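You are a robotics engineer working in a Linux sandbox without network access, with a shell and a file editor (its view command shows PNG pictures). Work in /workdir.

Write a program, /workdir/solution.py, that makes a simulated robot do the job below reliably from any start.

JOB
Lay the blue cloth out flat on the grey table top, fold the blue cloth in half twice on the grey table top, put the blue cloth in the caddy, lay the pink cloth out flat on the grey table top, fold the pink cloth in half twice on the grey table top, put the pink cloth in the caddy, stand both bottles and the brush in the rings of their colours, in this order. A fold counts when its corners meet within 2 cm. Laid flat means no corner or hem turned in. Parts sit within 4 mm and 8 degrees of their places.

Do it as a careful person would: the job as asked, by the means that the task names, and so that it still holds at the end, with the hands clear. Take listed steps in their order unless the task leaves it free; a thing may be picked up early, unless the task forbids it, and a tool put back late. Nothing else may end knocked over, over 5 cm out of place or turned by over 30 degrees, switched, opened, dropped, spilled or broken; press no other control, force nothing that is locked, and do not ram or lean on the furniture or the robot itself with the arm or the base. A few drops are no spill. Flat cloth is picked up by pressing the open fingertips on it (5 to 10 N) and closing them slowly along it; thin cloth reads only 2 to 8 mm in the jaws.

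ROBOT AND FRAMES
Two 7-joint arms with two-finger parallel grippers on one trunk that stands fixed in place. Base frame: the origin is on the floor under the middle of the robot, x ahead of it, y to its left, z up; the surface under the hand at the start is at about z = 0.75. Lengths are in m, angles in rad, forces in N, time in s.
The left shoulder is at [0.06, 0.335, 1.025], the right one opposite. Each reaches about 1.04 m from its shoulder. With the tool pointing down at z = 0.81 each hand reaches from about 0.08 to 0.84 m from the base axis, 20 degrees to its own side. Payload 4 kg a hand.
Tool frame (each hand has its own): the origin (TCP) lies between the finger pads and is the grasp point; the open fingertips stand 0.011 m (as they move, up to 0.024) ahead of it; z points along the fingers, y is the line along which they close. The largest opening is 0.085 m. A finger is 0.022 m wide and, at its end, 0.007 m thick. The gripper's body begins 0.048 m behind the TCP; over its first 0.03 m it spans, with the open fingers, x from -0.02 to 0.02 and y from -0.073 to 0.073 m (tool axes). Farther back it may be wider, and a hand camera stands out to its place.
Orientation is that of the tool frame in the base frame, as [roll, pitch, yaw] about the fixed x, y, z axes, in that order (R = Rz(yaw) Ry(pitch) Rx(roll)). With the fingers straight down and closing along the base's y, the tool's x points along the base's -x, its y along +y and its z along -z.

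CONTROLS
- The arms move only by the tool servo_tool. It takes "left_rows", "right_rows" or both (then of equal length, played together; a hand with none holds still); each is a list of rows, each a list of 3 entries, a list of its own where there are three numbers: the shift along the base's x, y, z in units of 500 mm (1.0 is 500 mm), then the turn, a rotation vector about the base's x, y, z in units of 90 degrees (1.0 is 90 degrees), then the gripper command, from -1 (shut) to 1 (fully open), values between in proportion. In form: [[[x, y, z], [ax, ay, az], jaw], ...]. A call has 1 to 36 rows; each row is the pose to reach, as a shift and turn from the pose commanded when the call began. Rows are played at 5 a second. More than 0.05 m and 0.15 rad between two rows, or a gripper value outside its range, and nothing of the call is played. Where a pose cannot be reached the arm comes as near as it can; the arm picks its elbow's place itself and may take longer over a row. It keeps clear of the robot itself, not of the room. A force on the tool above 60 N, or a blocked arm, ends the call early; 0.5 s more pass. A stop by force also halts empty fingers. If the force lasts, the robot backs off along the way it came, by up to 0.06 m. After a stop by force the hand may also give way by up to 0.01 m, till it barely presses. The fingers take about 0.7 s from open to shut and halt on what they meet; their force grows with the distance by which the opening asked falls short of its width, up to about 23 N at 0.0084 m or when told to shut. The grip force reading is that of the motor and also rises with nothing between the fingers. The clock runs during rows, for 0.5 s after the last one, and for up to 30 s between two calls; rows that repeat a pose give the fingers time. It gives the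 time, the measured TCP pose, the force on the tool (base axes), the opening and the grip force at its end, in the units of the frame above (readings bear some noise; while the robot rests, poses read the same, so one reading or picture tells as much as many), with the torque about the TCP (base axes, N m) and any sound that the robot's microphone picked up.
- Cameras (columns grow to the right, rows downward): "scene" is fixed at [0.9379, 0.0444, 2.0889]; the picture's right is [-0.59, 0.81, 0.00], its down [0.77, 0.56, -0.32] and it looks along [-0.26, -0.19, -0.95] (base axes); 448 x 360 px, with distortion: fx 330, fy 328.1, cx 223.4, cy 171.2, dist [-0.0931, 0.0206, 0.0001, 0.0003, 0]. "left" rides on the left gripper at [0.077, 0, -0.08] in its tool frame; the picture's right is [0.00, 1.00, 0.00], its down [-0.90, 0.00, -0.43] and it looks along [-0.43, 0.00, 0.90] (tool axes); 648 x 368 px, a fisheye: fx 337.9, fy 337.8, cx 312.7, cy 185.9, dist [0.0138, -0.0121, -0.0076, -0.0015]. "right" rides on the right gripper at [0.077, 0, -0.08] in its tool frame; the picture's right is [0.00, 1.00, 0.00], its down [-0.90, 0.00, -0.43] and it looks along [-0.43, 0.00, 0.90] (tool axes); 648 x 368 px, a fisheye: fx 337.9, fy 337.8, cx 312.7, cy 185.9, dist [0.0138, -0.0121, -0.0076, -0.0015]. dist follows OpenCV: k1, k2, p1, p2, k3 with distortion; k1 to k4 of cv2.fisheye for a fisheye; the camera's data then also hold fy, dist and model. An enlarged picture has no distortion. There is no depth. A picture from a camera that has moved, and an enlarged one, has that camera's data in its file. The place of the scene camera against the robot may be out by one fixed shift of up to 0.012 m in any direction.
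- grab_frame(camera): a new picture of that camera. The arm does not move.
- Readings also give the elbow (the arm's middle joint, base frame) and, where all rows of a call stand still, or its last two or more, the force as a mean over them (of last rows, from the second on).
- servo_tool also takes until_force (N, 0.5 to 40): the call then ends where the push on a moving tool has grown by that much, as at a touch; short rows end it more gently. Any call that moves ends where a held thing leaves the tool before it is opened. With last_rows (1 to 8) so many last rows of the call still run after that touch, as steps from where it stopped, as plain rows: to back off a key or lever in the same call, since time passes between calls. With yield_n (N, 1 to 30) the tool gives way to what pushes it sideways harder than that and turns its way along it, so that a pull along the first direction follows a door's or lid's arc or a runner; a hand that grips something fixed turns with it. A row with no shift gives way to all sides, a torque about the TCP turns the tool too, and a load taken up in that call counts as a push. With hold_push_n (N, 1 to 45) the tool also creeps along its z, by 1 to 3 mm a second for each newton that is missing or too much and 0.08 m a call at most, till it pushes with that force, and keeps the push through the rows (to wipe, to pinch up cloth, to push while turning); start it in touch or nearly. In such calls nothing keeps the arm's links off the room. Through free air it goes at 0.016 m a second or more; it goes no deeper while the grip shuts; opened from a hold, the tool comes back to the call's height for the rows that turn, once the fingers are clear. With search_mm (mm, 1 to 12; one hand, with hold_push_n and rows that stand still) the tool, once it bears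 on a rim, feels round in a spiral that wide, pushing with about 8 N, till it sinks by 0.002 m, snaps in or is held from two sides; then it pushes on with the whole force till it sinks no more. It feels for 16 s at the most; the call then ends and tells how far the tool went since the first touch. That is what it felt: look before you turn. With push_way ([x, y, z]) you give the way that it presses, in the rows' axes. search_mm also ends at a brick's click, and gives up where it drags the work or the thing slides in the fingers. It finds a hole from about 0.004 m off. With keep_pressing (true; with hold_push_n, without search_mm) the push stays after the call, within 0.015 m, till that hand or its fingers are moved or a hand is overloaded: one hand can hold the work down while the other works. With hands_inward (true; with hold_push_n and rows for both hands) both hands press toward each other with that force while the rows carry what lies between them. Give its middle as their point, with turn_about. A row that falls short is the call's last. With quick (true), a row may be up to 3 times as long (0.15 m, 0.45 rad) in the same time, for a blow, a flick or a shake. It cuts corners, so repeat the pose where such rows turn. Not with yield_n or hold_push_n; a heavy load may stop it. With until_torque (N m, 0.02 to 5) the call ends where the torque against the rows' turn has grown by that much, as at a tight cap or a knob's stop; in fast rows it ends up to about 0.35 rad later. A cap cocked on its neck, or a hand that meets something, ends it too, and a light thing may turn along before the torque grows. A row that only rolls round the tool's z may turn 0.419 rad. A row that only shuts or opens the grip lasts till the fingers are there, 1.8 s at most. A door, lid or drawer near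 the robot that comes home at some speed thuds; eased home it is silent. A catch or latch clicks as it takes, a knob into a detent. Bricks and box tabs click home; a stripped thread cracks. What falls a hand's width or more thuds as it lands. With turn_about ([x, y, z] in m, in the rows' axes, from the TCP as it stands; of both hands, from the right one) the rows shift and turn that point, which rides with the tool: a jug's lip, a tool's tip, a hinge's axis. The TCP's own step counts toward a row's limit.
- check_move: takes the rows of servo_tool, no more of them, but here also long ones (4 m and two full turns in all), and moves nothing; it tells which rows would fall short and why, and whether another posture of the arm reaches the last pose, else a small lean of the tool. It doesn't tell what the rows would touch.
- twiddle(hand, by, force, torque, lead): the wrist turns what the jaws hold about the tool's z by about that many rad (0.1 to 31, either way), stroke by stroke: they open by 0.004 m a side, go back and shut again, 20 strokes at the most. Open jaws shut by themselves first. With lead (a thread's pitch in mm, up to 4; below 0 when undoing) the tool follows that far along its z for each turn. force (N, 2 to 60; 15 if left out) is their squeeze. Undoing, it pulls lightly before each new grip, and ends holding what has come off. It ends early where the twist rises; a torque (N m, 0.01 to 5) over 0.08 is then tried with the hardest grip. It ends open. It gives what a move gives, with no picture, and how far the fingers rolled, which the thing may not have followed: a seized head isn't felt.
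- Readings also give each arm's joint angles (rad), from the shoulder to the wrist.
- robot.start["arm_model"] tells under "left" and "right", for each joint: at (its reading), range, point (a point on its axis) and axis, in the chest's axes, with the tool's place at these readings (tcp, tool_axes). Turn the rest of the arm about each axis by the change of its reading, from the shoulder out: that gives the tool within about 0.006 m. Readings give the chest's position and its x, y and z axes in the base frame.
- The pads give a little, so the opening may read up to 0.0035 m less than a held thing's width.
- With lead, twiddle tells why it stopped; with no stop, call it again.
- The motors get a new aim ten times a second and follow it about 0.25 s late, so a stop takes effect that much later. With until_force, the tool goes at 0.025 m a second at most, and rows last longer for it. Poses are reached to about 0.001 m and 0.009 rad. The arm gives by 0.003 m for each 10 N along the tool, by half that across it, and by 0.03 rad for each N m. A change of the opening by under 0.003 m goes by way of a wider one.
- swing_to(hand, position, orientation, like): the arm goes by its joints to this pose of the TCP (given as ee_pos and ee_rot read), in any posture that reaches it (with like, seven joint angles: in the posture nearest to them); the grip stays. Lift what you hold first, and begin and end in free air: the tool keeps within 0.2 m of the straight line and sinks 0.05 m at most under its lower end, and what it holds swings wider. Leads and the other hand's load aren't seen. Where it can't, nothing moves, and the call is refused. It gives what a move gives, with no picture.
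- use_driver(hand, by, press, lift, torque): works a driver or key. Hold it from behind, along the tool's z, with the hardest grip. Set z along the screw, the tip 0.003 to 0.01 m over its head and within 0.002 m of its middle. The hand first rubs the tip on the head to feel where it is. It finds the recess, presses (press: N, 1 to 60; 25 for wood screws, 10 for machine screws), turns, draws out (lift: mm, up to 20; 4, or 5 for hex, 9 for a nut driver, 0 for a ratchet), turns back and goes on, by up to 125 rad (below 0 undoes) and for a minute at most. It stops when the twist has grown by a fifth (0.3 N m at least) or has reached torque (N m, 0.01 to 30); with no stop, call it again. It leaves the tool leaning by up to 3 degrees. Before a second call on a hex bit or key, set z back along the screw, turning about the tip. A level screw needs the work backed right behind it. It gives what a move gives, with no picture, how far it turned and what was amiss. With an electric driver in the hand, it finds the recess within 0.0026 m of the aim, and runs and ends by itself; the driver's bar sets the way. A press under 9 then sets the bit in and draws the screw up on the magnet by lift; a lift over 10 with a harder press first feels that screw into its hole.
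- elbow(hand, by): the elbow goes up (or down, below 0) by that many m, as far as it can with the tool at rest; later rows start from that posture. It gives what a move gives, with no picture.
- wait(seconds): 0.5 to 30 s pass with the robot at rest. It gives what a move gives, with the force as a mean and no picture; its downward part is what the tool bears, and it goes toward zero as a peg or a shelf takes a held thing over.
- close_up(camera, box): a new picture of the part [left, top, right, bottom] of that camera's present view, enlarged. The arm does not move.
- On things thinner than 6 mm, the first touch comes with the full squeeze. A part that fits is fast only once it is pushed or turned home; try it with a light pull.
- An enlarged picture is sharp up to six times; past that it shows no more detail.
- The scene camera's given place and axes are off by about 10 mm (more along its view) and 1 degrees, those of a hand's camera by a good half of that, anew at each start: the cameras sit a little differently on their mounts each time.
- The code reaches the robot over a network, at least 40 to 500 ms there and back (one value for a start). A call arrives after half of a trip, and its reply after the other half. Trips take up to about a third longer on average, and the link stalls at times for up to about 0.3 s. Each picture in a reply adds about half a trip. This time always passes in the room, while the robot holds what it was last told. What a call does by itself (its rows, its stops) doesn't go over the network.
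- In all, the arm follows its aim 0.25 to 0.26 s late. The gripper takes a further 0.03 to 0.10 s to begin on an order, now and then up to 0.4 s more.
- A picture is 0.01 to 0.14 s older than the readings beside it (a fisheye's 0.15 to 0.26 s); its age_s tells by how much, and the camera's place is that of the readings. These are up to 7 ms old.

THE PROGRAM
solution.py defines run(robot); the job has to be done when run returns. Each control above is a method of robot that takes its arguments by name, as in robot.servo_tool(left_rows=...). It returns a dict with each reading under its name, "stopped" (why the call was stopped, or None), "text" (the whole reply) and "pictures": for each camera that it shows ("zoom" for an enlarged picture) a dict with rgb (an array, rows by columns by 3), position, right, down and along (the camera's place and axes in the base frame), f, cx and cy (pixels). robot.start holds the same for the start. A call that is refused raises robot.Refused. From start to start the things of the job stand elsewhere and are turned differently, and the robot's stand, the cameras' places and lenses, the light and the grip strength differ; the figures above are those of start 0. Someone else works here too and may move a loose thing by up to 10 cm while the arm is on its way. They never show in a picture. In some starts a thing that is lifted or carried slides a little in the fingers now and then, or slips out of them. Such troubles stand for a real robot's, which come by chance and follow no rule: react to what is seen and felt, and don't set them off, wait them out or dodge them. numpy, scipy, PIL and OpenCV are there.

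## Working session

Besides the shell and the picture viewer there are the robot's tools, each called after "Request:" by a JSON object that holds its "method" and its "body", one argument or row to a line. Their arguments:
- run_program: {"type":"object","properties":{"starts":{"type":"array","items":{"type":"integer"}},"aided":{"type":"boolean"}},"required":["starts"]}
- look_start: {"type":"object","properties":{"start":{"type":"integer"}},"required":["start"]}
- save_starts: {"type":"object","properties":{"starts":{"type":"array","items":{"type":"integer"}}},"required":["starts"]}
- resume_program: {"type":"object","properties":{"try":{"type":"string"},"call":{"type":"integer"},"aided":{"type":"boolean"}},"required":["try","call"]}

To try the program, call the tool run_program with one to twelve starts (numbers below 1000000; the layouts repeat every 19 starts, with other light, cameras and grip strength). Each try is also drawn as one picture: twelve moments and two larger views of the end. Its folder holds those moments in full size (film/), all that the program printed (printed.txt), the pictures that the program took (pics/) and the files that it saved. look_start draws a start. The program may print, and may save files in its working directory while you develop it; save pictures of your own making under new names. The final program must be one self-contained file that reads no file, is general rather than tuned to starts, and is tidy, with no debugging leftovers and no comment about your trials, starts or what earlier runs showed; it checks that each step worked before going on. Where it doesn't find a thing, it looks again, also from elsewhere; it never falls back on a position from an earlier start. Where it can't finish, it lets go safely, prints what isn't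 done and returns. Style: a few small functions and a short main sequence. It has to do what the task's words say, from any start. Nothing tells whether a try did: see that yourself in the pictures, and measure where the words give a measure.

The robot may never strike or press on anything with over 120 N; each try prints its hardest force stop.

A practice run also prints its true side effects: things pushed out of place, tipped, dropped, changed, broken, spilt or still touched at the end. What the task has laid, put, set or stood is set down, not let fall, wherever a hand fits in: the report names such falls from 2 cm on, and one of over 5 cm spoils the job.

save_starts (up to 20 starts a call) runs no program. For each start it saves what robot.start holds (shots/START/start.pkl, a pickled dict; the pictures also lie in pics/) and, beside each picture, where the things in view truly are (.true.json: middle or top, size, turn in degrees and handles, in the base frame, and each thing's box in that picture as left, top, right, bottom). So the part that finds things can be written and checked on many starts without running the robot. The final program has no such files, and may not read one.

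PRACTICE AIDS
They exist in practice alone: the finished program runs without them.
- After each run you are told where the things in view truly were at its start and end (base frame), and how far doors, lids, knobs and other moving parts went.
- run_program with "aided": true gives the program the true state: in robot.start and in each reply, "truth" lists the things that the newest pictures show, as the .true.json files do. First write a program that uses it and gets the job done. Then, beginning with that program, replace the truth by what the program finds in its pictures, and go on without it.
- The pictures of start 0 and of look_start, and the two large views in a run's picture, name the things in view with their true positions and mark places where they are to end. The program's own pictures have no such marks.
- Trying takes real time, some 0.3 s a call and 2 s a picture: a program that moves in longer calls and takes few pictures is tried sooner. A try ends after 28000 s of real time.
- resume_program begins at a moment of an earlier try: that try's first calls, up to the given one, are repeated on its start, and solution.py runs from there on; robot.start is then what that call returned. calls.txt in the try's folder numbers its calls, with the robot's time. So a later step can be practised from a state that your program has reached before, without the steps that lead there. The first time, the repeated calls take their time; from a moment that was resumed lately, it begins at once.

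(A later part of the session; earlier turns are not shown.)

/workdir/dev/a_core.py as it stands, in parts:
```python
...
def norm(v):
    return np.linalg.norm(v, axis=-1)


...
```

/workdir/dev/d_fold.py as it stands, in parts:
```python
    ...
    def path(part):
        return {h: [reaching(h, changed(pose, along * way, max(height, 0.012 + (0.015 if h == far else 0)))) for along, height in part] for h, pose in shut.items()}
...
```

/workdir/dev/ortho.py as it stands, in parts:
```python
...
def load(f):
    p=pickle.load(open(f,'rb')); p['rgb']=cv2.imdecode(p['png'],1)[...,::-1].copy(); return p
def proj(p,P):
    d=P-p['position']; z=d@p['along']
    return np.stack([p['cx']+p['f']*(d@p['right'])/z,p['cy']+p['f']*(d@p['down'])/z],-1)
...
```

```bash
cd /workdir; cat dev/e_parts.py dev/y.py dev/z.py dev/x.py dev/debug.py
```

```text
# ---------------------------------------------------------------- bottles, brush and rings

# Its name and radius, the height at which the fingertips take it, and the place of its ring on the caddy.
Part = namedtuple("Part", "name colour radius grip ring")
PARTS = (Part("polish bottle", "red", 0.015, 0.046, (0.0755, -0.114)),
         Part("spray bottle", "teal", 0.019, 0.056, (0.1385, -0.118)),
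         Part("brush", "yellow", 0.013, 0.046, (0.0185, -0.112)))
RIM, RING_WALL, FLOOR = 0.04, 0.004, 0.004
LEAN = 18  # of the hand that holds a part, for a longer reach
CLEAR = 0.14  # a height above every part


def on_caddy(caddy, offset):
    return caddy[:2] + offset[0] * heading(caddy[2]) + offset[1] * heading(caddy[2] + 90)


def places(xy, span, step):
    steps = np.arange(-span, span, step)
    return np.dstack(np.meshgrid(xy[0] + steps, xy[1] + steps, indexing="ij"))


def roundness(pic, part, grid, ring):
    """For each place, how well the outline of the part's foot, or of its ring, fits the picture there (1 at best)."""
    mask, scores = colour_mask(pic, part.colour).astype(np.float32), []
    front = unit(pic["position"][:2] - grid)
    radius = part.radius + ring * RING_WALL
    margin = max(0.0015, norm(grid[0, 1] - grid[0, 0]))
    for angle in range(-180, 180, 18) if ring else range(-90, 91, 15):
        way = front @ np.array([heading(angle), heading(angle + 90)])
        inside, outside = (cv2.remap(mask, pixels_of(pic, grid + (radius + extra) * way, height), None, cv2.INTER_LINEAR)
                           for extra, height in ((-margin, ring * RIM), (margin, (abs(angle) > 90) * RIM)))
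        scores.append(inside - outside)
    return cv2.GaussianBlur(np.mean(scores, axis=0), (0, 0), 0.0008 / norm(grid[0, 1] - grid[0, 0]))


def caddy_in(pic, grid):
    """The caddy's middle and turn, by its three rings, or None."""
    maps = [cv2.dilate(roundness(pic, part, grid, True), None) / 2 + roundness(pic, part, grid, True) / 2 for part in PARTS]
    step, fits = norm(grid[0, 1] - grid[0, 0]), []
    for turn in range(-180, 180):
        shifts = [np.round(on_caddy(np.array([0, 0, turn]), part.ring) / step).astype(int) for part in PARTS]
        total = sum(np.roll(scores, -shift, (0, 1)) for scores, shift in zip(maps, shifts)) / len(PARTS)
        fits.append((total.max(), *grid.reshape(-1, 2)[total.argmax()], turn))
    log("NOTE caddy", fmt(max(fits)))
    return np.array(max(fits)[1:]) if max(fits)[0] > 0.4 else None


def part_in(pic, part, grid, ring_at=None):
    """Where the part stands, away from its ring; or, with no ring given, where that is. None if unseen."""
    scores = roundness(pic, part, grid, ring_at is None)
    if ring_at is not None:
        scores[norm(grid - ring_at) < 0.03] = 0
    log("NOTE", part.colour, "ring" if ring_at is None else "foot", "%.2f" % scores.max(), fmt(grid.reshape(-1, 2)[scores.argmax()]))
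    return grid.reshape(-1, 2)[scores.argmax()] if scores.max() > 0.5 else None


def find_caddy(rig, xy):
    """The caddy's middle and turn: found round xy, then measured from close by."""
    for pic in outlooks(rig, xy):
        rough = caddy_in(pic, places(xy, 0.5, 0.003))
        if rough is not None:
            caddy = caddy_in(view(rig, "right", on_caddy(rough, PARTS[0].ring)), places(rough, 0.26, 0.0015))
            if caddy is not None:
                return caddy
    raise Unfinished("the caddy is not to be seen")


def find_part(rig, part, caddy):
    xy = on_caddy(caddy, (0, -0.2))
    for pic in outlooks(rig, xy):
        seen = caddy_in(pic, places(caddy, 0.3, 0.003))
        seen = caddy if seen is None else seen
        spot = part_in(pic, part, places(xy, 0.4, 0.003), on_caddy(seen, part.ring))
        if spot is not None:
            return spot + (caddy - seen)[:2]
    raise Unfinished(f"the {part.name} is not to be seen standing")


def holding(xy, height, yaw, opening=0.0):
    """The leaning hand, its pads round an upright axis at xy and its fingertips at that height."""
    return make_pose(xy - 0.004 * heading(yaw), height, yaw, -LEAN * heading(yaw), opening)


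def free_yaw(xy, others):
    """The yaw within reach at which the open hand keeps farthest from the other parts."""
    def merit(yaw):
        room = [max(abs((other - xy) @ heading(yaw + 90)) - 0.07, abs((other - xy) @ heading(yaw) - 0.02) - 0.025)
                for other in others]
        return in_reach("right", holding(xy, CLEAR, yaw)), min([0.045, *room]), -abs(yaw + 180)
    return max(range(-270, -89, 10), key=merit)


def hover(rig, xy, height, yaw, opening=0.0):
    """The right hand's picture from over xy."""
    travel(rig, {"right": reaching("right", holding(xy, height, yaw, opening))}, height)
    rig.wait(0.5)
    return rig.picture("right", WIDE)


def pick_part(rig, part, xy, yaw, ring_at):
    """Looks at the part from close by, takes it and lifts it; gives where it stood, or None."""
    xy = part_in(hover(rig, xy - 0.04 * heading(yaw), CLEAR, yaw, OPEN), part, places(xy, 0.04, 0.0004), ring_at)
    if xy is None:
        return None
    above, grip = (holding(xy, height, yaw, 2 * part.radius + 0.024) for height in (CLEAR, part.grip))
    rig.move({"right": [above]})
    if rig.move({"right": [grip]}, speed=0.1):
        rig.move({"right": [changed(grip, opening=share * grip[6]) for share in (0.85, 0.7, 0.55, 0.4, 0, 0)]})
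    rig.move({"right": [reaching("right", changed(rig.pose["right"], rise=CLEAR))]}, speed=0.12)
    return xy if holds_part(rig, part) else None


def holds_part(rig, part):
    return abs(rig.width("right") - 2 * part.radius) < 0.009


def foot_height(rig, part):
    return rig.measured("right")[0][2] - TABLE - part.grip


def release(rig, part):
    pose = changed(rig.pose["right"], opening=2 * part.radius + 0.02)
    rig.move({"right": [changed(pose, opening=2 * part.radius), pose, pose, changed(pose, rise=CLEAR - part.grip)]}, speed=0.1)


def seat_part(rig, part, caddy):
    """Looks at the ring and lowers the held part into it; tells whether it reached the ring's floor."""
    yaw, xy = nearest(caddy[2], -180, 180), on_caddy(caddy, part.ring)
    xy = part_in(hover(rig, xy + 0.055 * heading(yaw), CLEAR + part.grip, yaw), part, places(xy, 0.12, 0.0004))
    if xy is None or not holds_part(rig, part):
        return False
    rig.move({"right": [reaching("right", holding(xy, part.grip + height, yaw)) for height in (CLEAR, RIM + 0.012)]}, speed=0.12)
    rig.move({"right": [holding(xy, part.grip + FLOOR - 0.002, yaw)]}, speed=0.025, until_force=3)
    log("NOTE foot %.1f" % (1000 * foot_height(rig, part)))
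    if foot_height(rig, part) > RIM / 2 and holds_part(rig, part):
        rig.move({"right": [rig.pose["right"]] * 3}, hold_push_n=6, search_mm=5)
        rig.read_pose("right", yaw, 0.0)
        log("NOTE search %.1f" % (1000 * foot_height(rig, part)))
        rig.move({"right": [changed(rig.pose["right"], rise=FLOOR - 0.002 - foot_height(rig, part))]}, speed=0.025, until_force=3)
    return foot_height(rig, part) < RIM / 2 and holds_part(rig, part)


def stand_part(rig, part, waiting, caddy):
    """Stands a part in its ring, keeping clear of those that wait on the table."""
    for _ in range(4):
        caddy = find_caddy(rig, caddy[:2])
        xy = find_part(rig, part, caddy)
        yaw = free_yaw(xy, [find_part(rig, other, caddy) for other in waiting])
        xy = pick_part(rig, part, xy, yaw, on_caddy(caddy, part.ring))
        log("WIDTHS", [rig.width("right")])
        if xy is None:
            continue
        if seat_part(rig, part, caddy):
            return release(rig, part)
        travel(rig, {"right": holding(xy, part.grip + 0.02, yaw)}, CLEAR + part.grip)
        rig.move({"right": [holding(xy, part.grip - 0.002, yaw)]}, speed=0.025, until_force=3)
        release(rig, part)
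    raise Unfinished(f"the {part.name} is not in its ring")
def crease(rig, box, o=0.036):
    nr, fr, fl, nl = box
    poses = {}
    for h, c, way, out in (("left", fl, unit(fr - fl), unit(fl - nl)), ("right", fr, unit(fl - fr), unit(fr - nr))):
        poses[h] = changed(grip_pose(h, c + 0.012 * way - 0.023 * out, nearest(bearing(way), 270 * SIDE[h]), -way, range(0, 30, 4)), opening=o)
    travel(rig, {h: changed(p, rise=0.03) for h, p in poses.items()})
    rig.move({h: [changed(p, rise=0.002 - drawn_back(o))] for h, p in poses.items()}, speed=0.07)
    rig.move({h: [changed(rig.pose[h], rise=drawn_back(o) - drawn_back((1 - s) * o), opening=(1 - s) * o) for s in (0, 0, *np.linspace(0, 1, 6), 1, 1, *np.linspace(1, 0, 6))] for h in poses}, hold_push_n=10)
    rig.move({h: [changed(p, rise=0.03)] for h, p in poses.items()}, speed=0.1)
    [snap(rig, h) for h in HANDS]
def fold2(rig, colour, box, ends):
    takes, lays, way = min([fold_plan(box[ends][::order], box[3-np.array(ends)][::order], (0,20)[::order]) for order in (1,-1)], key=plan_stretch)
    far = max(HANDS, key=lambda h: takes[h][0])
    take_edge(rig, takes, dict.fromkeys(HANDS, way), force=10)
    peek(rig); left_behind(rig, far, colour, way); snap(rig, far)
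    arc = ((0.2, 0.055), (0.5, 0.075), (0.8, 0.045), (1, 0.012), (1, 0))
    rig.move({h: [changed(takes[h], share * (lays[h] - takes[h])[:2], height + 0.011) for share, height in arc] for h in HANDS}, speed=0.12)
    snap(rig, far)
    let_go(rig, HANDS, way, FLAP + 0.012, 0.024)
    return see_cloth(rig, colour, box.mean(axis=0) + 0.065 * way)
def stow2(rig, colour, box, centre, d=0.026):
    tip = unit(box[1] - box[3]); end = heading(-45)
    p = changed(grip_pose("right", box[1] - d * tip, nearest(bearing(-tip), -225), -tip, range(0, 30, 4)), opening=0.082)
    pinch(rig, {"right": p}, force=10); snap(rig, "right"); peek(rig)
    yaw = -225; g = 0.092 - d
    path = [changed(rig.pose["right"], -0.04 * tip, 0.09), changed(rig.pose["right"], -0.05 * tip, 0.2)] + [make_pose(centre + a * end, h, yaw) for a, h in ((-0.095, 0.225), (-0.095, 0.17), (-0.06, 0.135), (g - 0.02, 0.035), (g, 0.012))]
    path = [reaching("right", q) for q in path]
    rig.move({"right": path[:4]}, speed=0.12); peek(rig)
    cv2.imwrite("p%03ds.png" % rig.robot.n, rig.robot.close_up(camera="scene", box=[170, 110, 310, 250])["pictures"]["zoom"]["rgb"][..., ::-1])
    rig.move({"right": path[4:]}, speed=0.1)
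    q = rig.pose["right"]
    rig.move({"right": [changed(q, opening=0.04), changed(q, opening=0.04), changed(q, rise=0.05, opening=0.04)]}, speed=0.07); snap(rig, "right")
    see_cloth(rig, colour, centre)
def stow3(rig, colour, box, centre, two):
    nr, fr, fl, nl = box
    out = unit(fl - nl); way = -across(out); mid = (fl + nl) / 2; depth = 0.025
    grips = {"left": (0.042, 180, 1, 2), "right": (-0.042, 0, -1, 22)} if two else {"right": (0.01, -180, -1, 6)}
    clamps = {h: leaning(mid + s * out + depth * way, nearest(bearing(out), yaw, 180), b * out, lean) for h, (s, yaw, b, lean) in grips.items()}
    if two: clamps["right"][3] -= 0
    take_edge(rig, clamps, dict.fromkeys(clamps, way), depth, 10); peek(rig); snap(rig, "right")
    def poses(xy, angle, height):
        o = heading(angle)
        return {h: reaching(h, changed(leaning(xy + s * o, clamps[h][3] + angle - bearing(out), b * o, lean), rise=height)) for h, (s, yaw, b, lean) in grips.items()}
    a0 = bearing(out); a1 = 0 if two else 90; ax = heading(a1 - 90)
    path = [poses(mid + 0.055 * way, a0, 0.07), poses(mid + 0.08 * way, a0, 0.17)] + [poses(centre + a * ax, a1, h) for a, h in ((0.065, 0.18), (0.065, 0.115), (0.035, 0.085), (-0.03, 0.025), (-0.04, 0.012))]
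    rig.move({h: [p[h] for p in path[:4]] for h in clamps}, speed=0.12); peek(rig); snap(rig, "right")
    rig.move({h: [p[h] for p in path[4:]] for h in clamps}, speed=0.08)
    let_go(rig, list(clamps), -ax, 0.02, 0.016)
    see_cloth(rig, colour, centre)

ROUNDS = 10
INSET = 0.02
MOUNTS = {
 0: {"left": [0.0008, -0.0011, -0.0009, -0.004, 0.011, -0.014], "right": [0.0002, -0.0007, 0.0044, -0.008, 0.0009, 0.0082]},
 2: {"left": [0.0004, -0.003, 0.0078, 0.0092, 0.0011, -0.0111], "right": [0.0036, -0.0001, 0.0042, -0.006, -0.0051, 0.0058]},
 5: {"left": [-0.0039, -0.0034, -0.0007, 0.0002, 0.007, -0.0036], "right": [0.0017, 0.0066, -0.0052, -0.0072, 0.0095, -0.0023]},
 6: {"left": [-0.0031, -0.0017, -0.0152, 0.0017, 0.0006, 0.0247], "right": [-0.0003, 0.0077, 0.0162, 0.0021, -0.0009, 0.0039]},
 9: {"left": [0.0051, -0.0001, -0.0058, 0.0022, -0.0027, 0.0117], "right": [0.0012, -0.0004, -0.0009, -0.0139, -0.0035, 0.0054]},
 17: {"left": [-0.0006, -0.003, 0.0065, 0.0109, -0.001, -0.0087], "right": [0.0012, 0.0035, -0.0003, -0.0021, 0.0016, -0.0043]},
}
CADDY = {0: [0.572, -0.365], 2: [0.472, -0.165], 5: [0.522, -0.215], 6: [0.622, -0.265], 9: [0.572, -0.315], 17: [0.572, -0.365]}
def begin(robot, start, colour):
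    global COLOUR
    COLOUR = colour
    rig = Rig(robot)
    rig.mount = {h: np.array(m) for h, m in MOUNTS[start].items()}
    caddy = np.array(CADDY[start])
    place = np.array([max(0.53, caddy[0] - 0.05), caddy[1] + 0.3]); rig.between = place[1]
    return rig, caddy, place, colour
def run(robot):
    rig = Rig(robot)
    caddy = find_caddy(rig, rig.pose["right"][:2])
    place = np.array([max(0.53, caddy[0] - 0.05), caddy[1] + 0.3]); rig.between = place[1]
    fetch(rig, "blue", place + [0.03, -0.13], place + [0.03, 0.13])
    calibrate(rig, "right", middle(see_cloth(rig, "blue", place)))
    for i, part in enumerate(PARTS):
        stand_part(rig, part, PARTS[i + 1:], caddy)
    travel(rig, {})


# ---- practice only
import time, pickle, sys
LOG = open("log.txt", "w")
KEPT = []
def log(*a):
    print(*a, file=LOG, flush=True)
def truth(name, things=None):
    return next((t for t in (things or KEPT[-1]["truth"] or []) if t["name"] == name), None)
def dump():
    pickle.dump(KEPT[-1], open("k%03d.pkl" % (len(KEPT) - 1), "wb"))
def fmt(v):
    if isinstance(v, Rig): return ""
    if isinstance(v, np.ndarray): return str(np.round(v, 4).tolist()) if v.size < 13 else "arr"
    if isinstance(v, dict): return "pic" if "rgb" in v else "{" + ", ".join(f"{k}: {fmt(x)}" for k, x in v.items()) + "}"
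    if isinstance(v, (list, tuple)): return "(" + ", ".join(map(fmt, v)) + ")"
    if isinstance(v, float): return "%.4f" % v
    return "" if callable(v) else str(v)
class Spy:
    def __init__(self, robot):
        self.r, self.start, self.Refused, self.n, self.t0 = robot, robot.start, robot.Refused, 0, time.time()
    def __getattr__(self, name):
        def call(**k):
            r = getattr(self.r, name)(**k); self.n += 1; self.last = r
            if name in ("swing_to", "elbow"): log("  SWING", k)
            for line in r["text"].split("\n"):
                if "sound" in line or "heard" in line or "thud" in line: log("  SOUND", line)
            return r
        return call
_move, _picture = Rig.move, Rig.picture
def move(self, paths, *a, **k):
    ok = _move(self, paths, *a, **k)
    for h, p in paths.items():
        log("   #%d t=%.0f w%.0f" % (self.robot.n, self.reply["time"], time.time() - self.robot.t0), sys._getframe(1).f_code.co_name, h, "%.3f %.3f %.3f %.0f %.0f %.0f %.3f" % tuple(p[-1]), "miss %.0f" % (1000 * self.miss(h, p[-1])), "w", self.width(h), "F", self.reply[h + "_wrist_force"], "q", *np.round(self.reply[h + "_joint angles"], 1), "elb %.2f" % self.reply[h + "_elbow"][1], "" if ok else "NOTOK", (self.reply["stopped"] or "")[8:80])
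    if not ok and "until_force" not in k: log("     TEXT", " | ".join(l for l in self.reply["text"].split("\n") if not l.startswith(("left_", "right_", "chest", "time")))[:500])
    return ok
def picture(self, camera, box=None):
    pic = _picture(self, camera, box)
    if KEPT: KEPT[-1] = None
    KEPT.append({**{k: v for k, v in pic.items() if k != "rgb"}, "camera": camera, "truth": self.robot.last.get("truth"), "png": cv2.imencode(".jpg", pic["rgb"][..., ::-1], [cv2.IMWRITE_JPEG_QUALITY, 97, cv2.IMWRITE_JPEG_SAMPLING_FACTOR, cv2.IMWRITE_JPEG_SAMPLING_FACTOR_444])[1], "call": self.robot.n, "by": [sys._getframe(i).f_code.co_name for i in (1, 2, 3)]})
    log("   #%d pic" % self.robot.n, len(KEPT) - 1, camera); dump()
    return pic
Rig.move, Rig.picture = move, picture
def trace(name, after=None):
    f = globals().get(name)
    if f is None: return
    def g(*a, **k):
        r = f(*a, **k)
        log(name, fmt(a), "->", fmt(r))
        if after: after(a, r)
        return r
    globals()[name] = g
def after_see(a, r):
    t = truth(a[1] + " cloth") or {}
    KEPT[-1].update(centre=middle(r), colour=a[1]); dump()
    log("SEEN k%03d #%d t=%.0f %s cover %.2f" % (len(KEPT) - 1, a[0].robot.n, a[0].reply["time"], a[1], area(r) / 0.26 ** 2), [np.round(np.array(v) * 1000).astype(int).tolist() for v in box_faults(r, fit_box(r))], t.get("own_corners"), t.get("lies_open"), t.get("top_z"))
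def after_pinch(a, r):
    log("WIDTHS", [a[0].width(h) for h in a[1]])
    if KEPT: KEPT[-1].setdefault("marks", []).extend(p[:2] for p in a[1].values()); KEPT[-1]["note"] = " ".join("%s%.1f" % (h[0], 1000 * a[0].width(h)) for h in a[1]); dump()
trace("see_cloth", after_see); trace("pinch", after_pinch); trace("calibrate", lambda a, r: log("MOUNT", fmt(a[0].mount)))
for _n in ("spread", "locate_cloth"): trace(_n)
_run = run
def run(robot):
    try: _run(Spy(robot))
    except Exception:
        import traceback; log("NOTE CRASH", traceback.format_exc().split("\n")[-2]); log(traceback.format_exc())
def peek(rig):
    rig.picture("scene")
    log("NOTE peek #%d" % rig.robot.n, [(t.get("own_corners")) for t in KEPT[-1]["truth"] or [] if t["name"] == COLOUR + " cloth"], [np.round(rig.measured(h)[0], 3).tolist() for h in HANDS])
    for h in (): cv2.imwrite("p%03d%s.png" % (rig.robot.n, h[0]), rig.robot.close_up(camera=h, box=[193, 128, 433, 368])["pictures"]["zoom"]["rgb"][..., ::-1])
def snap(rig, h):
    cv2.imwrite("p%03d%s.png" % (rig.robot.n, h[0]), rig.robot.close_up(camera=h, box=[193, 100, 433, 340])["pictures"]["zoom"]["rgb"][..., ::-1])
```

```bash
cd /workdir; ls runs | tail -12; ls runs/036_start3; grep -v "^   #" runs/036_start3/log.txt | cut -c1-200 | head -70; cat dev/ortho.py dev/mont.py dev/v.sh dev/brief.py dev/sub.py dev/mk.sh dev/sheet.py dev/all.py
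```

```text
028_start2
029_start17
030_start2
031_start2
032_start2
033_start2
034_start2
035_start2
036_start13
036_start16
036_start3
036_start7
calls.txt
film
film.png
k000.pkl
k001.pkl
k002.pkl
k003.pkl
k004.pkl
k005.pkl
k006.pkl
k007.pkl
k008.pkl
k009.pkl
k010.pkl
k011.pkl
k012.pkl
k013.pkl
k014.pkl
k015.pkl
k016.pkl
k017.pkl
k018.pkl
k019.pkl
k020.pkl
k021.pkl
k022.pkl
k023.pkl
k024.pkl
k025.pkl
k026.pkl
k027.pkl
k028.pkl
k029.pkl
k030.pkl
k031.pkl
k032.pkl
k033.pkl
k034.pkl
k035.pkl
k036.pkl
k037.pkl
k038.pkl
k039.pkl
k040.pkl
k041.pkl
k042.pkl
k043.pkl
k044.pkl
k045.pkl
k046.pkl
k047.pkl
k048.pkl
k049.pkl
log.txt
pics
printed.txt
solution.py
NOTE caddy (0.63270724, 0.5604, -0.2422, 2)
NOTE caddy (0.6529704, 0.5764, -0.2127, 0)
locate_cloth (, blue) -> [0.499, 0.322]
see_cloth (, blue, [0.499, 0.322], left) -> arr
SEEN k004 #11 t=16 blue cover 0.28 [[136, 113, 183, 148], [17, 1, 18, 29], 19] [[0.494, 0.346, 0.751], [0.488, 0.262, 0.751], [0.444, 0.346, 0.797], [0.564, 0.426, 0.751]] 0.27 0.805
pinch (, {left: [0.5513, 0.4072, 0.75, 135.8055, -0.0, 0.0, 0.05]}) -> (left)
WIDTHS [0.0019]
see_cloth (, blue, [0.53, 0.0873]) -> arr
SEEN k005 #21 t=39 blue cover 0.50 [[187, 153, 176, 295], [39, 27, 2, 62], 33] [[0.499, 0.114, 0.751], [0.582, 0.011, 0.752], [0.616, 0.038, 0.772], [0.557, 0.24, 0.751]] 0.45 0.793
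calibrate (, right, [0.5556, 0.1357]) -> None
MOUNT {right: [-0.0008, -0.0034, 0.0131, -0.0031, -0.0043, -0.0001]}
NOTE caddy (0.6445934, 0.5684, -0.2357, -2)
NOTE caddy (0.79283005, 0.5694, -0.2152, 1)
NOTE caddy (0.64962655, 0.5604, -0.2422, 2)
NOTE red foot 1.00 [0.5929, -0.5602]
NOTE caddy (0.64660025, 0.5604, -0.2422, 2)
NOTE teal foot 0.99 [0.3619, -0.4942]
NOTE caddy (0.64367753, 0.5604, -0.2422, 2)
NOTE yellow foot 0.93 [0.4639, -0.4552]
NOTE red foot 0.73 [0.6195, -0.5012]
     TEXT right joints allow a turn about the tool's z of: [4.189, -3.491] | stopped in row 6 (right hand): the held thing left the tool; the commanded pose is now the measured one
WIDTHS [0.0]
NOTE caddy (0.6256254, 0.5674, -0.2352, -2)
NOTE caddy (0.7845519, 0.5699, -0.2162, 1)
NOTE caddy (0.6546284, 0.5639, -0.2402, 0)
NOTE red foot 0.96 [0.5784, -0.5492]
NOTE caddy (0.6538156, 0.5639, -0.2402, 0)
NOTE teal foot 0.99 [0.3624, -0.4952]
NOTE caddy (0.65381545, 0.5639, -0.2402, 0)
NOTE yellow foot 0.95 [0.4644, -0.4532]
NOTE red foot 0.65 [0.5928, -0.5144]
WIDTHS [0.0001]
NOTE caddy (0.6622153, 0.5679, -0.2362, -2)
NOTE caddy (0.8075342, 0.5704, -0.2157, 1)
NOTE caddy (0.6643496, 0.5674, -0.2367, -2)
NOTE red foot 0.96 [0.5789, -0.5487]
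NOTE caddy (0.66436005, 0.5674, -0.2367, -2)
NOTE teal foot 1.00 [0.3599, -0.4947]
NOTE caddy (0.6643565, 0.5674, -0.2367, -2)
NOTE yellow foot 0.93 [0.4649, -0.4527]
NOTE red foot 0.65 [0.5931, -0.5141]
WIDTHS [0.0]
NOTE caddy (0.6641807, 0.5684, -0.2357, -2)
NOTE caddy (0.78371984, 0.5694, -0.2152, 1)
NOTE caddy (0.64661354, 0.5604, -0.2422, 2)
NOTE red foot 1.00 [0.5779, -0.5482]
NOTE caddy (0.646606, 0.5604, -0.2422, 2)
NOTE teal foot 0.99 [0.3619, -0.4942]
NOTE caddy (0.64661795, 0.5604, -0.2422, 2)
NOTE yellow foot 0.93 [0.4639, -0.4552]
NOTE red foot 0.68 [0.5937, -0.5148]
WIDTHS [0.0]
NOTE CRASH <run_path>.Unfinished: the polish bottle is not in its ring
Traceback (most recent call last):
  File "solution.py", line 964, in run
    try: _run(Spy(robot))
         ~~~~^^^^^^^^^^^^
  File "solution.py", line 898, in run
    stand_part(rig, part, PARTS[i + 1:], caddy)
    ~~~~~~~~~~^^^^^^^^^^^^^^^^^^^^^^^^^^^^^^^^^
  File "solution.py", line 870, in stand_part
    raise Unfinished(f"the {part.name} is not in its ring")
<run_path>.Unfinished: the polish bottle is not in its ring

import sys,glob,pickle,cv2,numpy as np,os
def load(f):
    p=pickle.load(open(f,'rb')); p['rgb']=cv2.imdecode(p['png'],1)[...,::-1].copy(); return p
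def proj(p,P):
    d=P-p['position']; z=d@p['along']
    return np.stack([p['cx']+p['f']*(d@p['right'])/z,p['cy']+p['f']*(d@p['down'])/z],-1)
def ortho(p,n=360,span=0.5):
    h,w=p['rgb'].shape[:2]
    d=p['along']+p['right']*(w/2-p['cx'])/p['f']+p['down']*(h*0.45-p['cy'])/p['f']
    c=p['position']+d*(0.752-p['position'][2])/d[2]
    if 'centre' in p: c=p['centre']
    g=(np.arange(n)-n/2)*span/n
    P=np.stack(np.broadcast_arrays(c[0]-g[:,None],c[1]-g[None,:],0.752),-1)
    m=cv2.remap(cv2.GaussianBlur(p['rgb'][...,::-1],(0,0),0.6),proj(p,P).astype(np.float32),None,cv2.INTER_LINEAR)
    px=lambda q:(int(round((c[1]-q[1])*n/span+n/2)),int(round((c[0]-q[0])*n/span+n/2)))
    for t in p.get('truth') or []:
        for i,q in enumerate(t.get('own_corners',[])):
            cv2.circle(m,px(q),3,(0,255,255),1); cv2.putText(m,str(i),px(q),0,0.4,(0,255,255),1)
    for q in p.get('marks',[]):
        cv2.drawMarker(m,px(q),(0,255,0),cv2.MARKER_CROSS,9)
    return m
if __name__=='__main__':
    cols,n=int(sys.argv[1]),int(sys.argv[2]); ims=[]
    for f in sys.argv[3:]:
        m=ortho(load(f),n); cv2.putText(m,f.split('start')[-1][:-4],(3,12),0,0.45,(0,255,0),1); ims.append(m)
    ims+=[ims[0]*0]*(-len(ims)%cols)
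    cv2.imwrite('/workdir/pics/m.png',np.vstack([np.hstack(ims[i:i+cols]) for i in range(0,len(ims),cols)]))
import sys,cv2,numpy as np,os
out,cols,w=sys.argv[1],int(sys.argv[2]),int(sys.argv[3])
ims=[]
for f in sys.argv[4:]:
    m=cv2.imread(f)
    s=w/m.shape[1]; m=cv2.resize(m,(w,int(m.shape[0]*s)),interpolation=cv2.INTER_AREA if s<1 else cv2.INTER_CUBIC)
    cv2.putText(m,os.path.basename(f)[:-4],(4,16),0,0.5,(0,255,255),1); ims.append(m)
rows=[]
for i in range(0,len(ims),cols):
    r=ims[i:i+cols]; h=max(m.shape[0] for m in r)
    r=[np.pad(m,((0,h-m.shape[0]),(0,0),(0,0))) for m in r]+[np.zeros((h,w,3),np.uint8)]*(cols-len(r))
    rows.append(np.hstack(r))
cv2.imwrite(out,np.vstack(rows))
cd /workdir; ds=$(ls -d runs/* | tail -${4:-1}); for d in $ds; do python3 dev/brief.py $(basename $d); grep -h "NOTE peek\|^SEEN" $d/log.txt | sed 's/0\.\([0-9]\)/.\1/g; s/, / /g' | cut -c1-200; done; python3 dev/all.py ${1:-3} ${2:-400} ${3:-0.32} $ds
import sys,re,glob,numpy as np,itertools
n=sys.argv[1] if len(sys.argv)>1 else sorted(glob.glob('/workdir/runs/*'))[-1].split('/')[-1][:3]
for d in sorted(glob.glob(f'/workdir/runs/{n}*')):
    out=[];col=None
    for l in open(d+'/log.txt'):
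        w=l.split()
        if l.startswith('SEEN'):
            if w[4]!=col: col=w[4]; out.append('\n  '+col+' '+w[3])
            s='%s%s:%s'%(w[1][1:].lstrip('0'),w[2],w[6][2:] if w[6][0]=='0' else '100')
            m=re.findall(r'\[\[.*?\]\]|\[\[.*?\d\]',l[l.index(']',l.index(']',l.index(']')+1)+1):])
            if m:
                c=np.array(eval(m[0])); D=np.linalg.norm(c[:,None]-c[None],axis=2)*1000
                e=min((D[0,1],D[2,3]),(D[1,2],D[0,3]),key=max)
                if D.max()<70: s+='{F2 %.0f/%.0f}'%(D.max(),1000*np.linalg.norm((c[:,None]-c[None])[...,:2],axis=2).max())
                elif max(e)<45: s+='{F1 %.0f,%.0f}'%e
                elif float(w[6])>0.9: s+='{%s z%.0f}'%(w[-2][2:],(float(w[-1])-.75)*1000)
            out.append(s)
        elif l.startswith('WIDTHS'): out.append('w'+','.join('%.1f'%(1000*x) for x in eval(l[7:])))
        elif 'NOTOK' in l and 'changed by as much' not in l and int(w[13])>20: out.append('!%s %s %s m%s %s'%(w[0],w[3],w[4][0],w[13],l.split('NOTOK')[1].strip()[22:50]))
        elif 'SWING' in l: out.append('S'+w[2][1])
        elif l.startswith('NOTE') and 'peek' not in l and 'File' not in l and '~~' not in l and '^^' not in l: out.append('('+l[5:90].strip()+')')
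        elif 'SOUND' in l: out.append(l.strip()[:60])
    print(d.split('/')[-1],*out)
def sub(f, *pairs):
    f='/workdir/dev/'+f; s=open(f).read()
    for a,b in pairs:
        assert a in s, (f,a)
        s=s.replace(a,b)
    open(f,'w').write(s)
def redo(f, name, text):
    import re
    f='/workdir/dev/'+f; s=open(f).read()
    m=re.search(r'^def %s\(.*?(?=^\S|\Z)' % name, s[0:], re.S|re.M)
    i=s.index('\ndef %s(' % name)+1
    m=re.search(r'\n\n\n(?=\S)', s[i:]); j=i+m.start() if m else len(s)-1
    s=s[:i]+text.strip('\n')+s[j:] if text.strip() else s[:i-3]+s[j:]
    open(f,'w').write(s)
cd /workdir; cat dev/[a-h]_*.py "$@" dev/debug.py > solution.py; python3 -c "import solution"; rm -f log.txt; python3 -m pyflakes solution.py 2>/dev/null | grep -v redefinition
import sys; sys.path.insert(0,'/workdir/dev')
from ortho import *
cols,n=int(sys.argv[1]),int(sys.argv[2]); ims=[]; span=float(os.environ.get('SPAN',0.45))
for d in sys.argv[3:]:
    for f in sorted(glob.glob(d+'/k*.pkl')) if os.path.isdir(d) else [d]:
        p=load(f)
        if 'centre' not in p and os.path.isdir(d): continue
        m=ortho(p,n,span); cv2.putText(m,f.split('start')[-1][:-4]+' '+p.get('note',''),(3,12),0,0.42,(0,255,0),1); ims.append(m)
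    if os.environ.get('BREAK'): ims+=[ims[0]*0]*(-len(ims)%cols)
ims+=[ims[0]*0]*(-len(ims)%cols)
cv2.imwrite('/workdir/pics/m.png',np.vstack([np.hstack(ims[i:i+cols]) for i in range(0,len(ims),cols)]))
import sys; sys.path.insert(0,'/workdir/dev')
from ortho import *
cols,n,span=int(sys.argv[1]),int(sys.argv[2]),float(sys.argv[3]); ims=[]
for d in sys.argv[4:]:
    items=[]
    for f in glob.glob(d+'/k*.pkl'):
        p=load(f)
        if 'centre' in p: items.append((p['call'],ortho(p,n,span),os.path.basename(f)[:-4]+' '+p.get('note','')))
    for f in glob.glob(d+'/p[0-9]*.png'): items.append((int(os.path.basename(f)[1:4]),cv2.resize(cv2.imread(f),(n,n),interpolation=cv2.INTER_AREA),os.path.basename(f)[:-4]))
    for _,m,t in sorted(items,key=lambda i:i[0]): cv2.putText(m,d.split('/')[-1].replace('start','')+' '+t,(3,12),0,0.42,(0,255,0),1); ims.append(m)
    ims+=[ims[0]*0]*(-len(ims)%cols)
cv2.imwrite('/workdir/pics/m.png',np.vstack([np.hstack(ims[i:i+cols]) for i in range(0,len(ims),cols)]))
```

```bash
cd /workdir; cat > dev/raw.py <<'EOF'
import sys; sys.path.insert(0,'/workdir/dev')
from ortho import *
# raw.py cols width by dirs/files
cols,w,by=int(sys.argv[1]),int(sys.argv[2]),sys.argv[3]; ims=[]
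for d in sys.argv[4:]:
    for f in sorted(glob.glob(d+'/k*.pkl')) if os.path.isdir(d) else [d]:
        p=load(f)
        if os.path.isdir(d) and by not in p['by']: continue
        m=p['rgb'][...,::-1]; s=w/m.shape[1]; m=cv2.resize(m,(w,int(m.shape[0]*s)),interpolation=cv2.INTER_AREA)
        cv2.putText(m,f.split('start')[-1][:-4],(3,12),0,0.42,(0,255,0),1); ims.append(m)
h=max(m.shape[0] for m in ims); ims=[np.pad(m,((0,h-m.shape[0]),(0,0),(0,0))) for m in ims]
ims+=[ims[0]*0]*(-len(ims)%cols)
cv2.imwrite('/workdir/pics/m.png',np.vstack([np.hstack(ims[i:i+cols]) for i in range(0,len(ims),cols)]))
EOF
python3 dev/raw.py 4 450 hover runs/036_start3 runs/036_start7 runs/036_start13 runs/036_start16; grep -n "pick_part\|TEXT" runs/036_start3/log.txt | head -8 | cut -c1-250; cat runs/036_start3/printed.txt | cut -c1-400
```

```text
64:   #50 t=72 w87 pick_part right 0.623 -0.501 0.890 -180 18 0 0.054 miss 1 w 0.0542 F [-0.8, 0.0, -0.2] q -0.2 0.6 0.3 1.6 -0.4 0.7 0.7 elb -0.38  
65:   #51 t=74 w88 pick_part right 0.623 -0.501 0.796 -180 18 0 0.054 miss 1 w 0.0542 F [-0.3, 0.6, 0.2] q -0.3 0.7 0.2 1.7 -0.5 0.5 0.8 elb -0.41  
66:   #52 t=76 w90 pick_part right 0.623 -0.501 0.796 -180 18 0 0.000 miss 1 w 0.0299 F [-0.2, 0.4, 0.0] q -0.3 0.7 0.2 1.7 -0.5 0.5 0.8 elb -0.41  
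67:   #53 t=78 w92 pick_part right 0.623 -0.501 0.936 -180 18 0 0.000 miss 14 w 0.0 F [-0.8, 0.5, 1.3] q -0.2 0.5 0.3 1.5 -0.4 0.8 0.6 elb -0.38 NOTOK in row 6 (right hand): the held thing left the tool; the commanded pose 
68:     TEXT right joints allow a turn about the tool's z of: [4.189, -3.491] | stopped in row 6 (right hand): the held thing left the tool; the commanded pose is now the measured one
93:   #70 t=97 w113 pick_part right 0.597 -0.514 0.890 -180 18 0 0.054 miss 2 w 0.0544 F [1.0, 0.3, 0.0] q -0.3 0.5 0.2 1.7 -0.4 0.7 0.7 elb -0.39  
94:   #71 t=98 w115 pick_part right 0.597 -0.514 0.796 -180 18 0 0.054 miss 5 w 0.0544 F [0.4, 0.0, 0.1] q -0.3 0.7 0.1 1.8 -0.5 0.5 0.8 elb -0.42  
95:   #72 t=101 w116 pick_part right 0.597 -0.514 0.796 -180 18 0 0.000 miss 1 w 0.0001 F [-1.0, -0.5, 0.4] q -0.3 0.7 0.1 1.8 -0.5 0.5 0.8 elb -0.42  
```

View /workdir/pics/m.png

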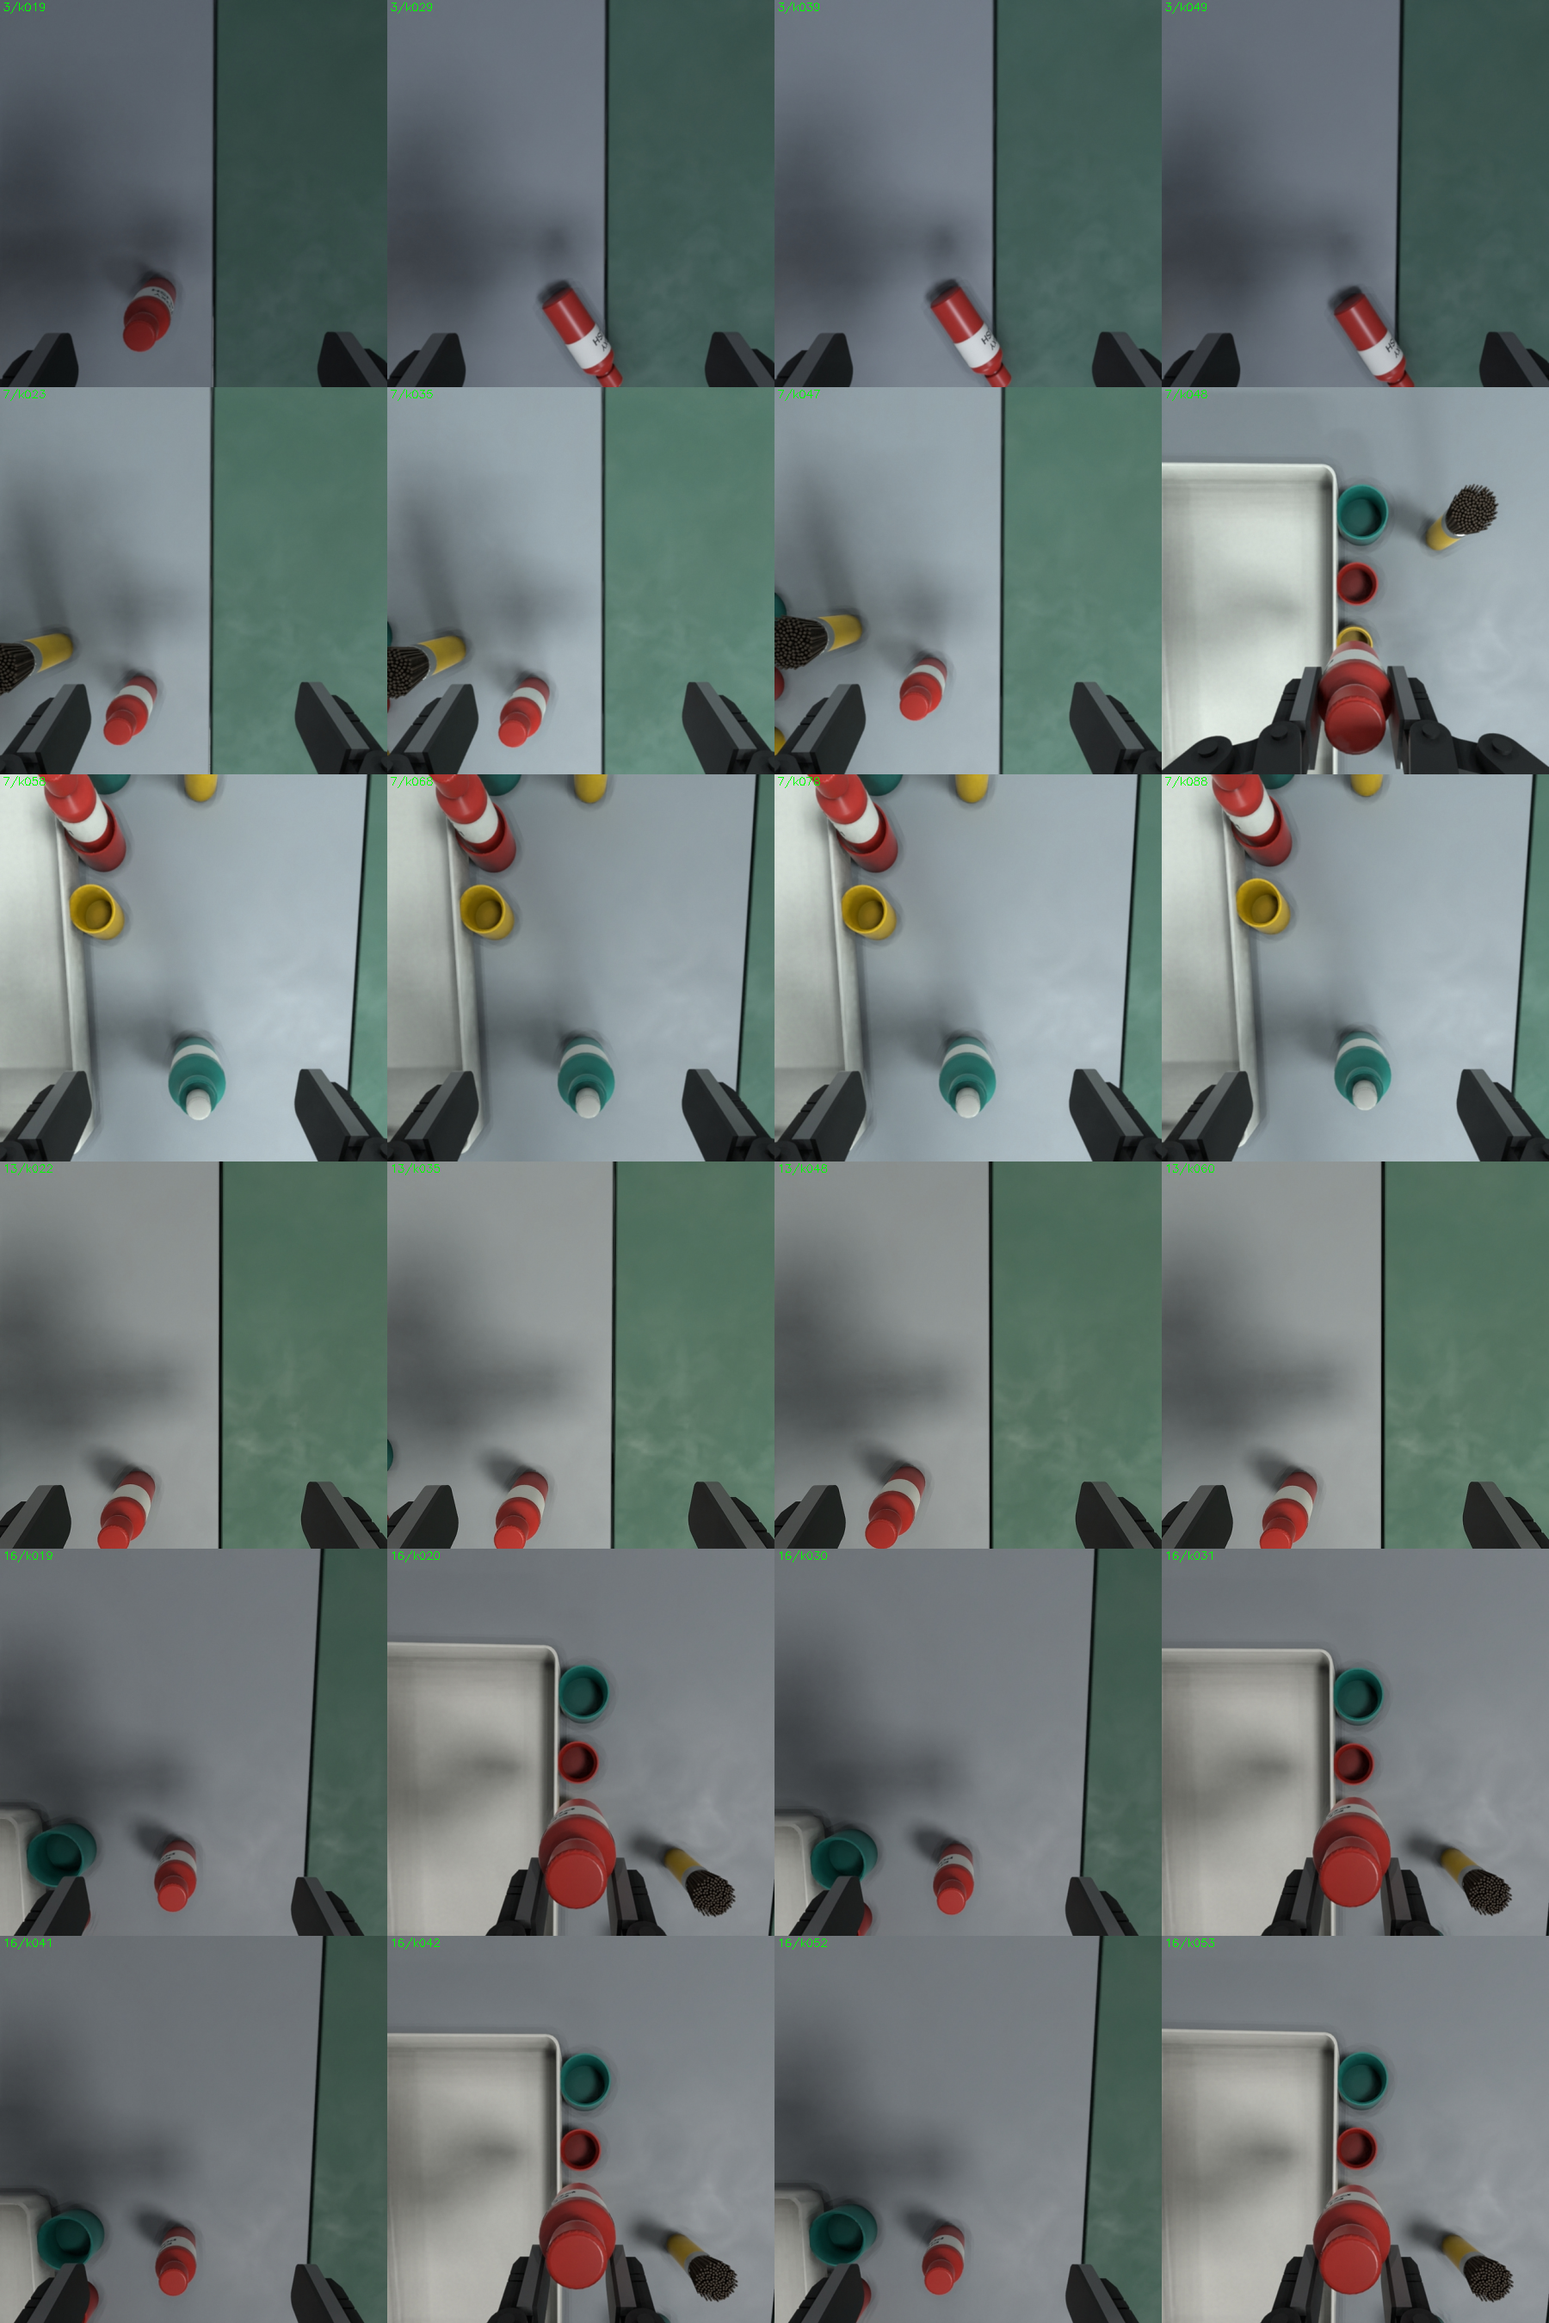

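```bash
cd /workdir; cat > /tmp/prof.py <<'EOF'
import sys; sys.path.insert(0,'/workdir/dev')
from ortho import *
best={}
for f in sorted(glob.glob('runs/036_start[71]*/k*.pkl')):
    p=pickle.load(open(f,'rb'))
    if p['camera']!='right' or int(f[-7:-4])<12: continue
    for t in p['truth'] or []:
        if t['name'] in('spray bottle','polish bottle','brush') or 'bottle' in t['name'] or 'brush' in t['name']:
            c=np.array(t.get('middle') or t.get('centre') or t.get('position')); d=c-p['position']
            px=proj(p,np.array([[c[0],c[1],.75],[c[0],c[1],.875]]))
            if px.min()<15 or px.max()>630: continue
            s=np.hypot(*d[:2])/np.linalg.norm(d)**2
            if s>best.get(t['name'],(0,))[0]: best[t['name']]=(s,f,t)
ims=[]
for n,(s,f,t) in best.items():
    print(n,s,f,t); p=load(f); c=np.array(t.get('middle') or t.get('centre') or t.get('position'))
    fr=(p['position']-c)[:2]; fr/=np.linalg.norm(fr); sd=np.array([-fr[1],fr[0]]); r={'s':.019,'p':.015}.get(n[0],.013)
    for off in (0,r):
        u,v=np.meshgrid(np.arange(-.03,.03,.00025),np.arange(.14,-.02,-.00025))
        P=np.dstack([c[0]+off*fr[0]+u*sd[0],c[1]+off*fr[1]+u*sd[1],.75+v])
        m=cv2.remap(p['rgb'][...,::-1].copy(),proj(p,P).astype(np.float32),None,cv2.INTER_CUBIC)
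        for h in range(0,140,10): cv2.line(m,(110,560-4*h),(130,560-4*h),(0,255,0)); cv2.putText(m,str(h),(0,564-4*h),0,.35,(0,255,0))
        ims.append(m)
cv2.imwrite('pics/m.png',np.hstack(ims))
EOF
python3 /tmp/prof.py
```

```text
spray bottle 1.3044084742861752 runs/036_start7/k058.pkl {'name': 'spray bottle', 'centre': [0.37, -0.355, 0.81], 'size': [0.038, 0.038, 0.121], 'yaw': -87.0, 'tilt': 0, 'foot_top_z': [0.75, 0.871]}
polish bottle 2.0350552713796177 runs/036_start7/k048.pkl {'name': 'polish bottle', 'centre': [0.493, -0.278, 0.933], 'size': [0.03, 0.03, 0.09], 'yaw': -172.0, 'tilt': 0, 'foot_top_z': [0.888, 0.978]}
dusting brush 1.589940653407411 runs/036_start16/k020.pkl {'name': 'dusting brush', 'centre': [0.596, -0.387, 0.798], 'size': [0.034, 0.034, 0.096], 'yaw': 62.0, 'tilt': 0, 'foot_top_z': [0.75, 0.846]}
```

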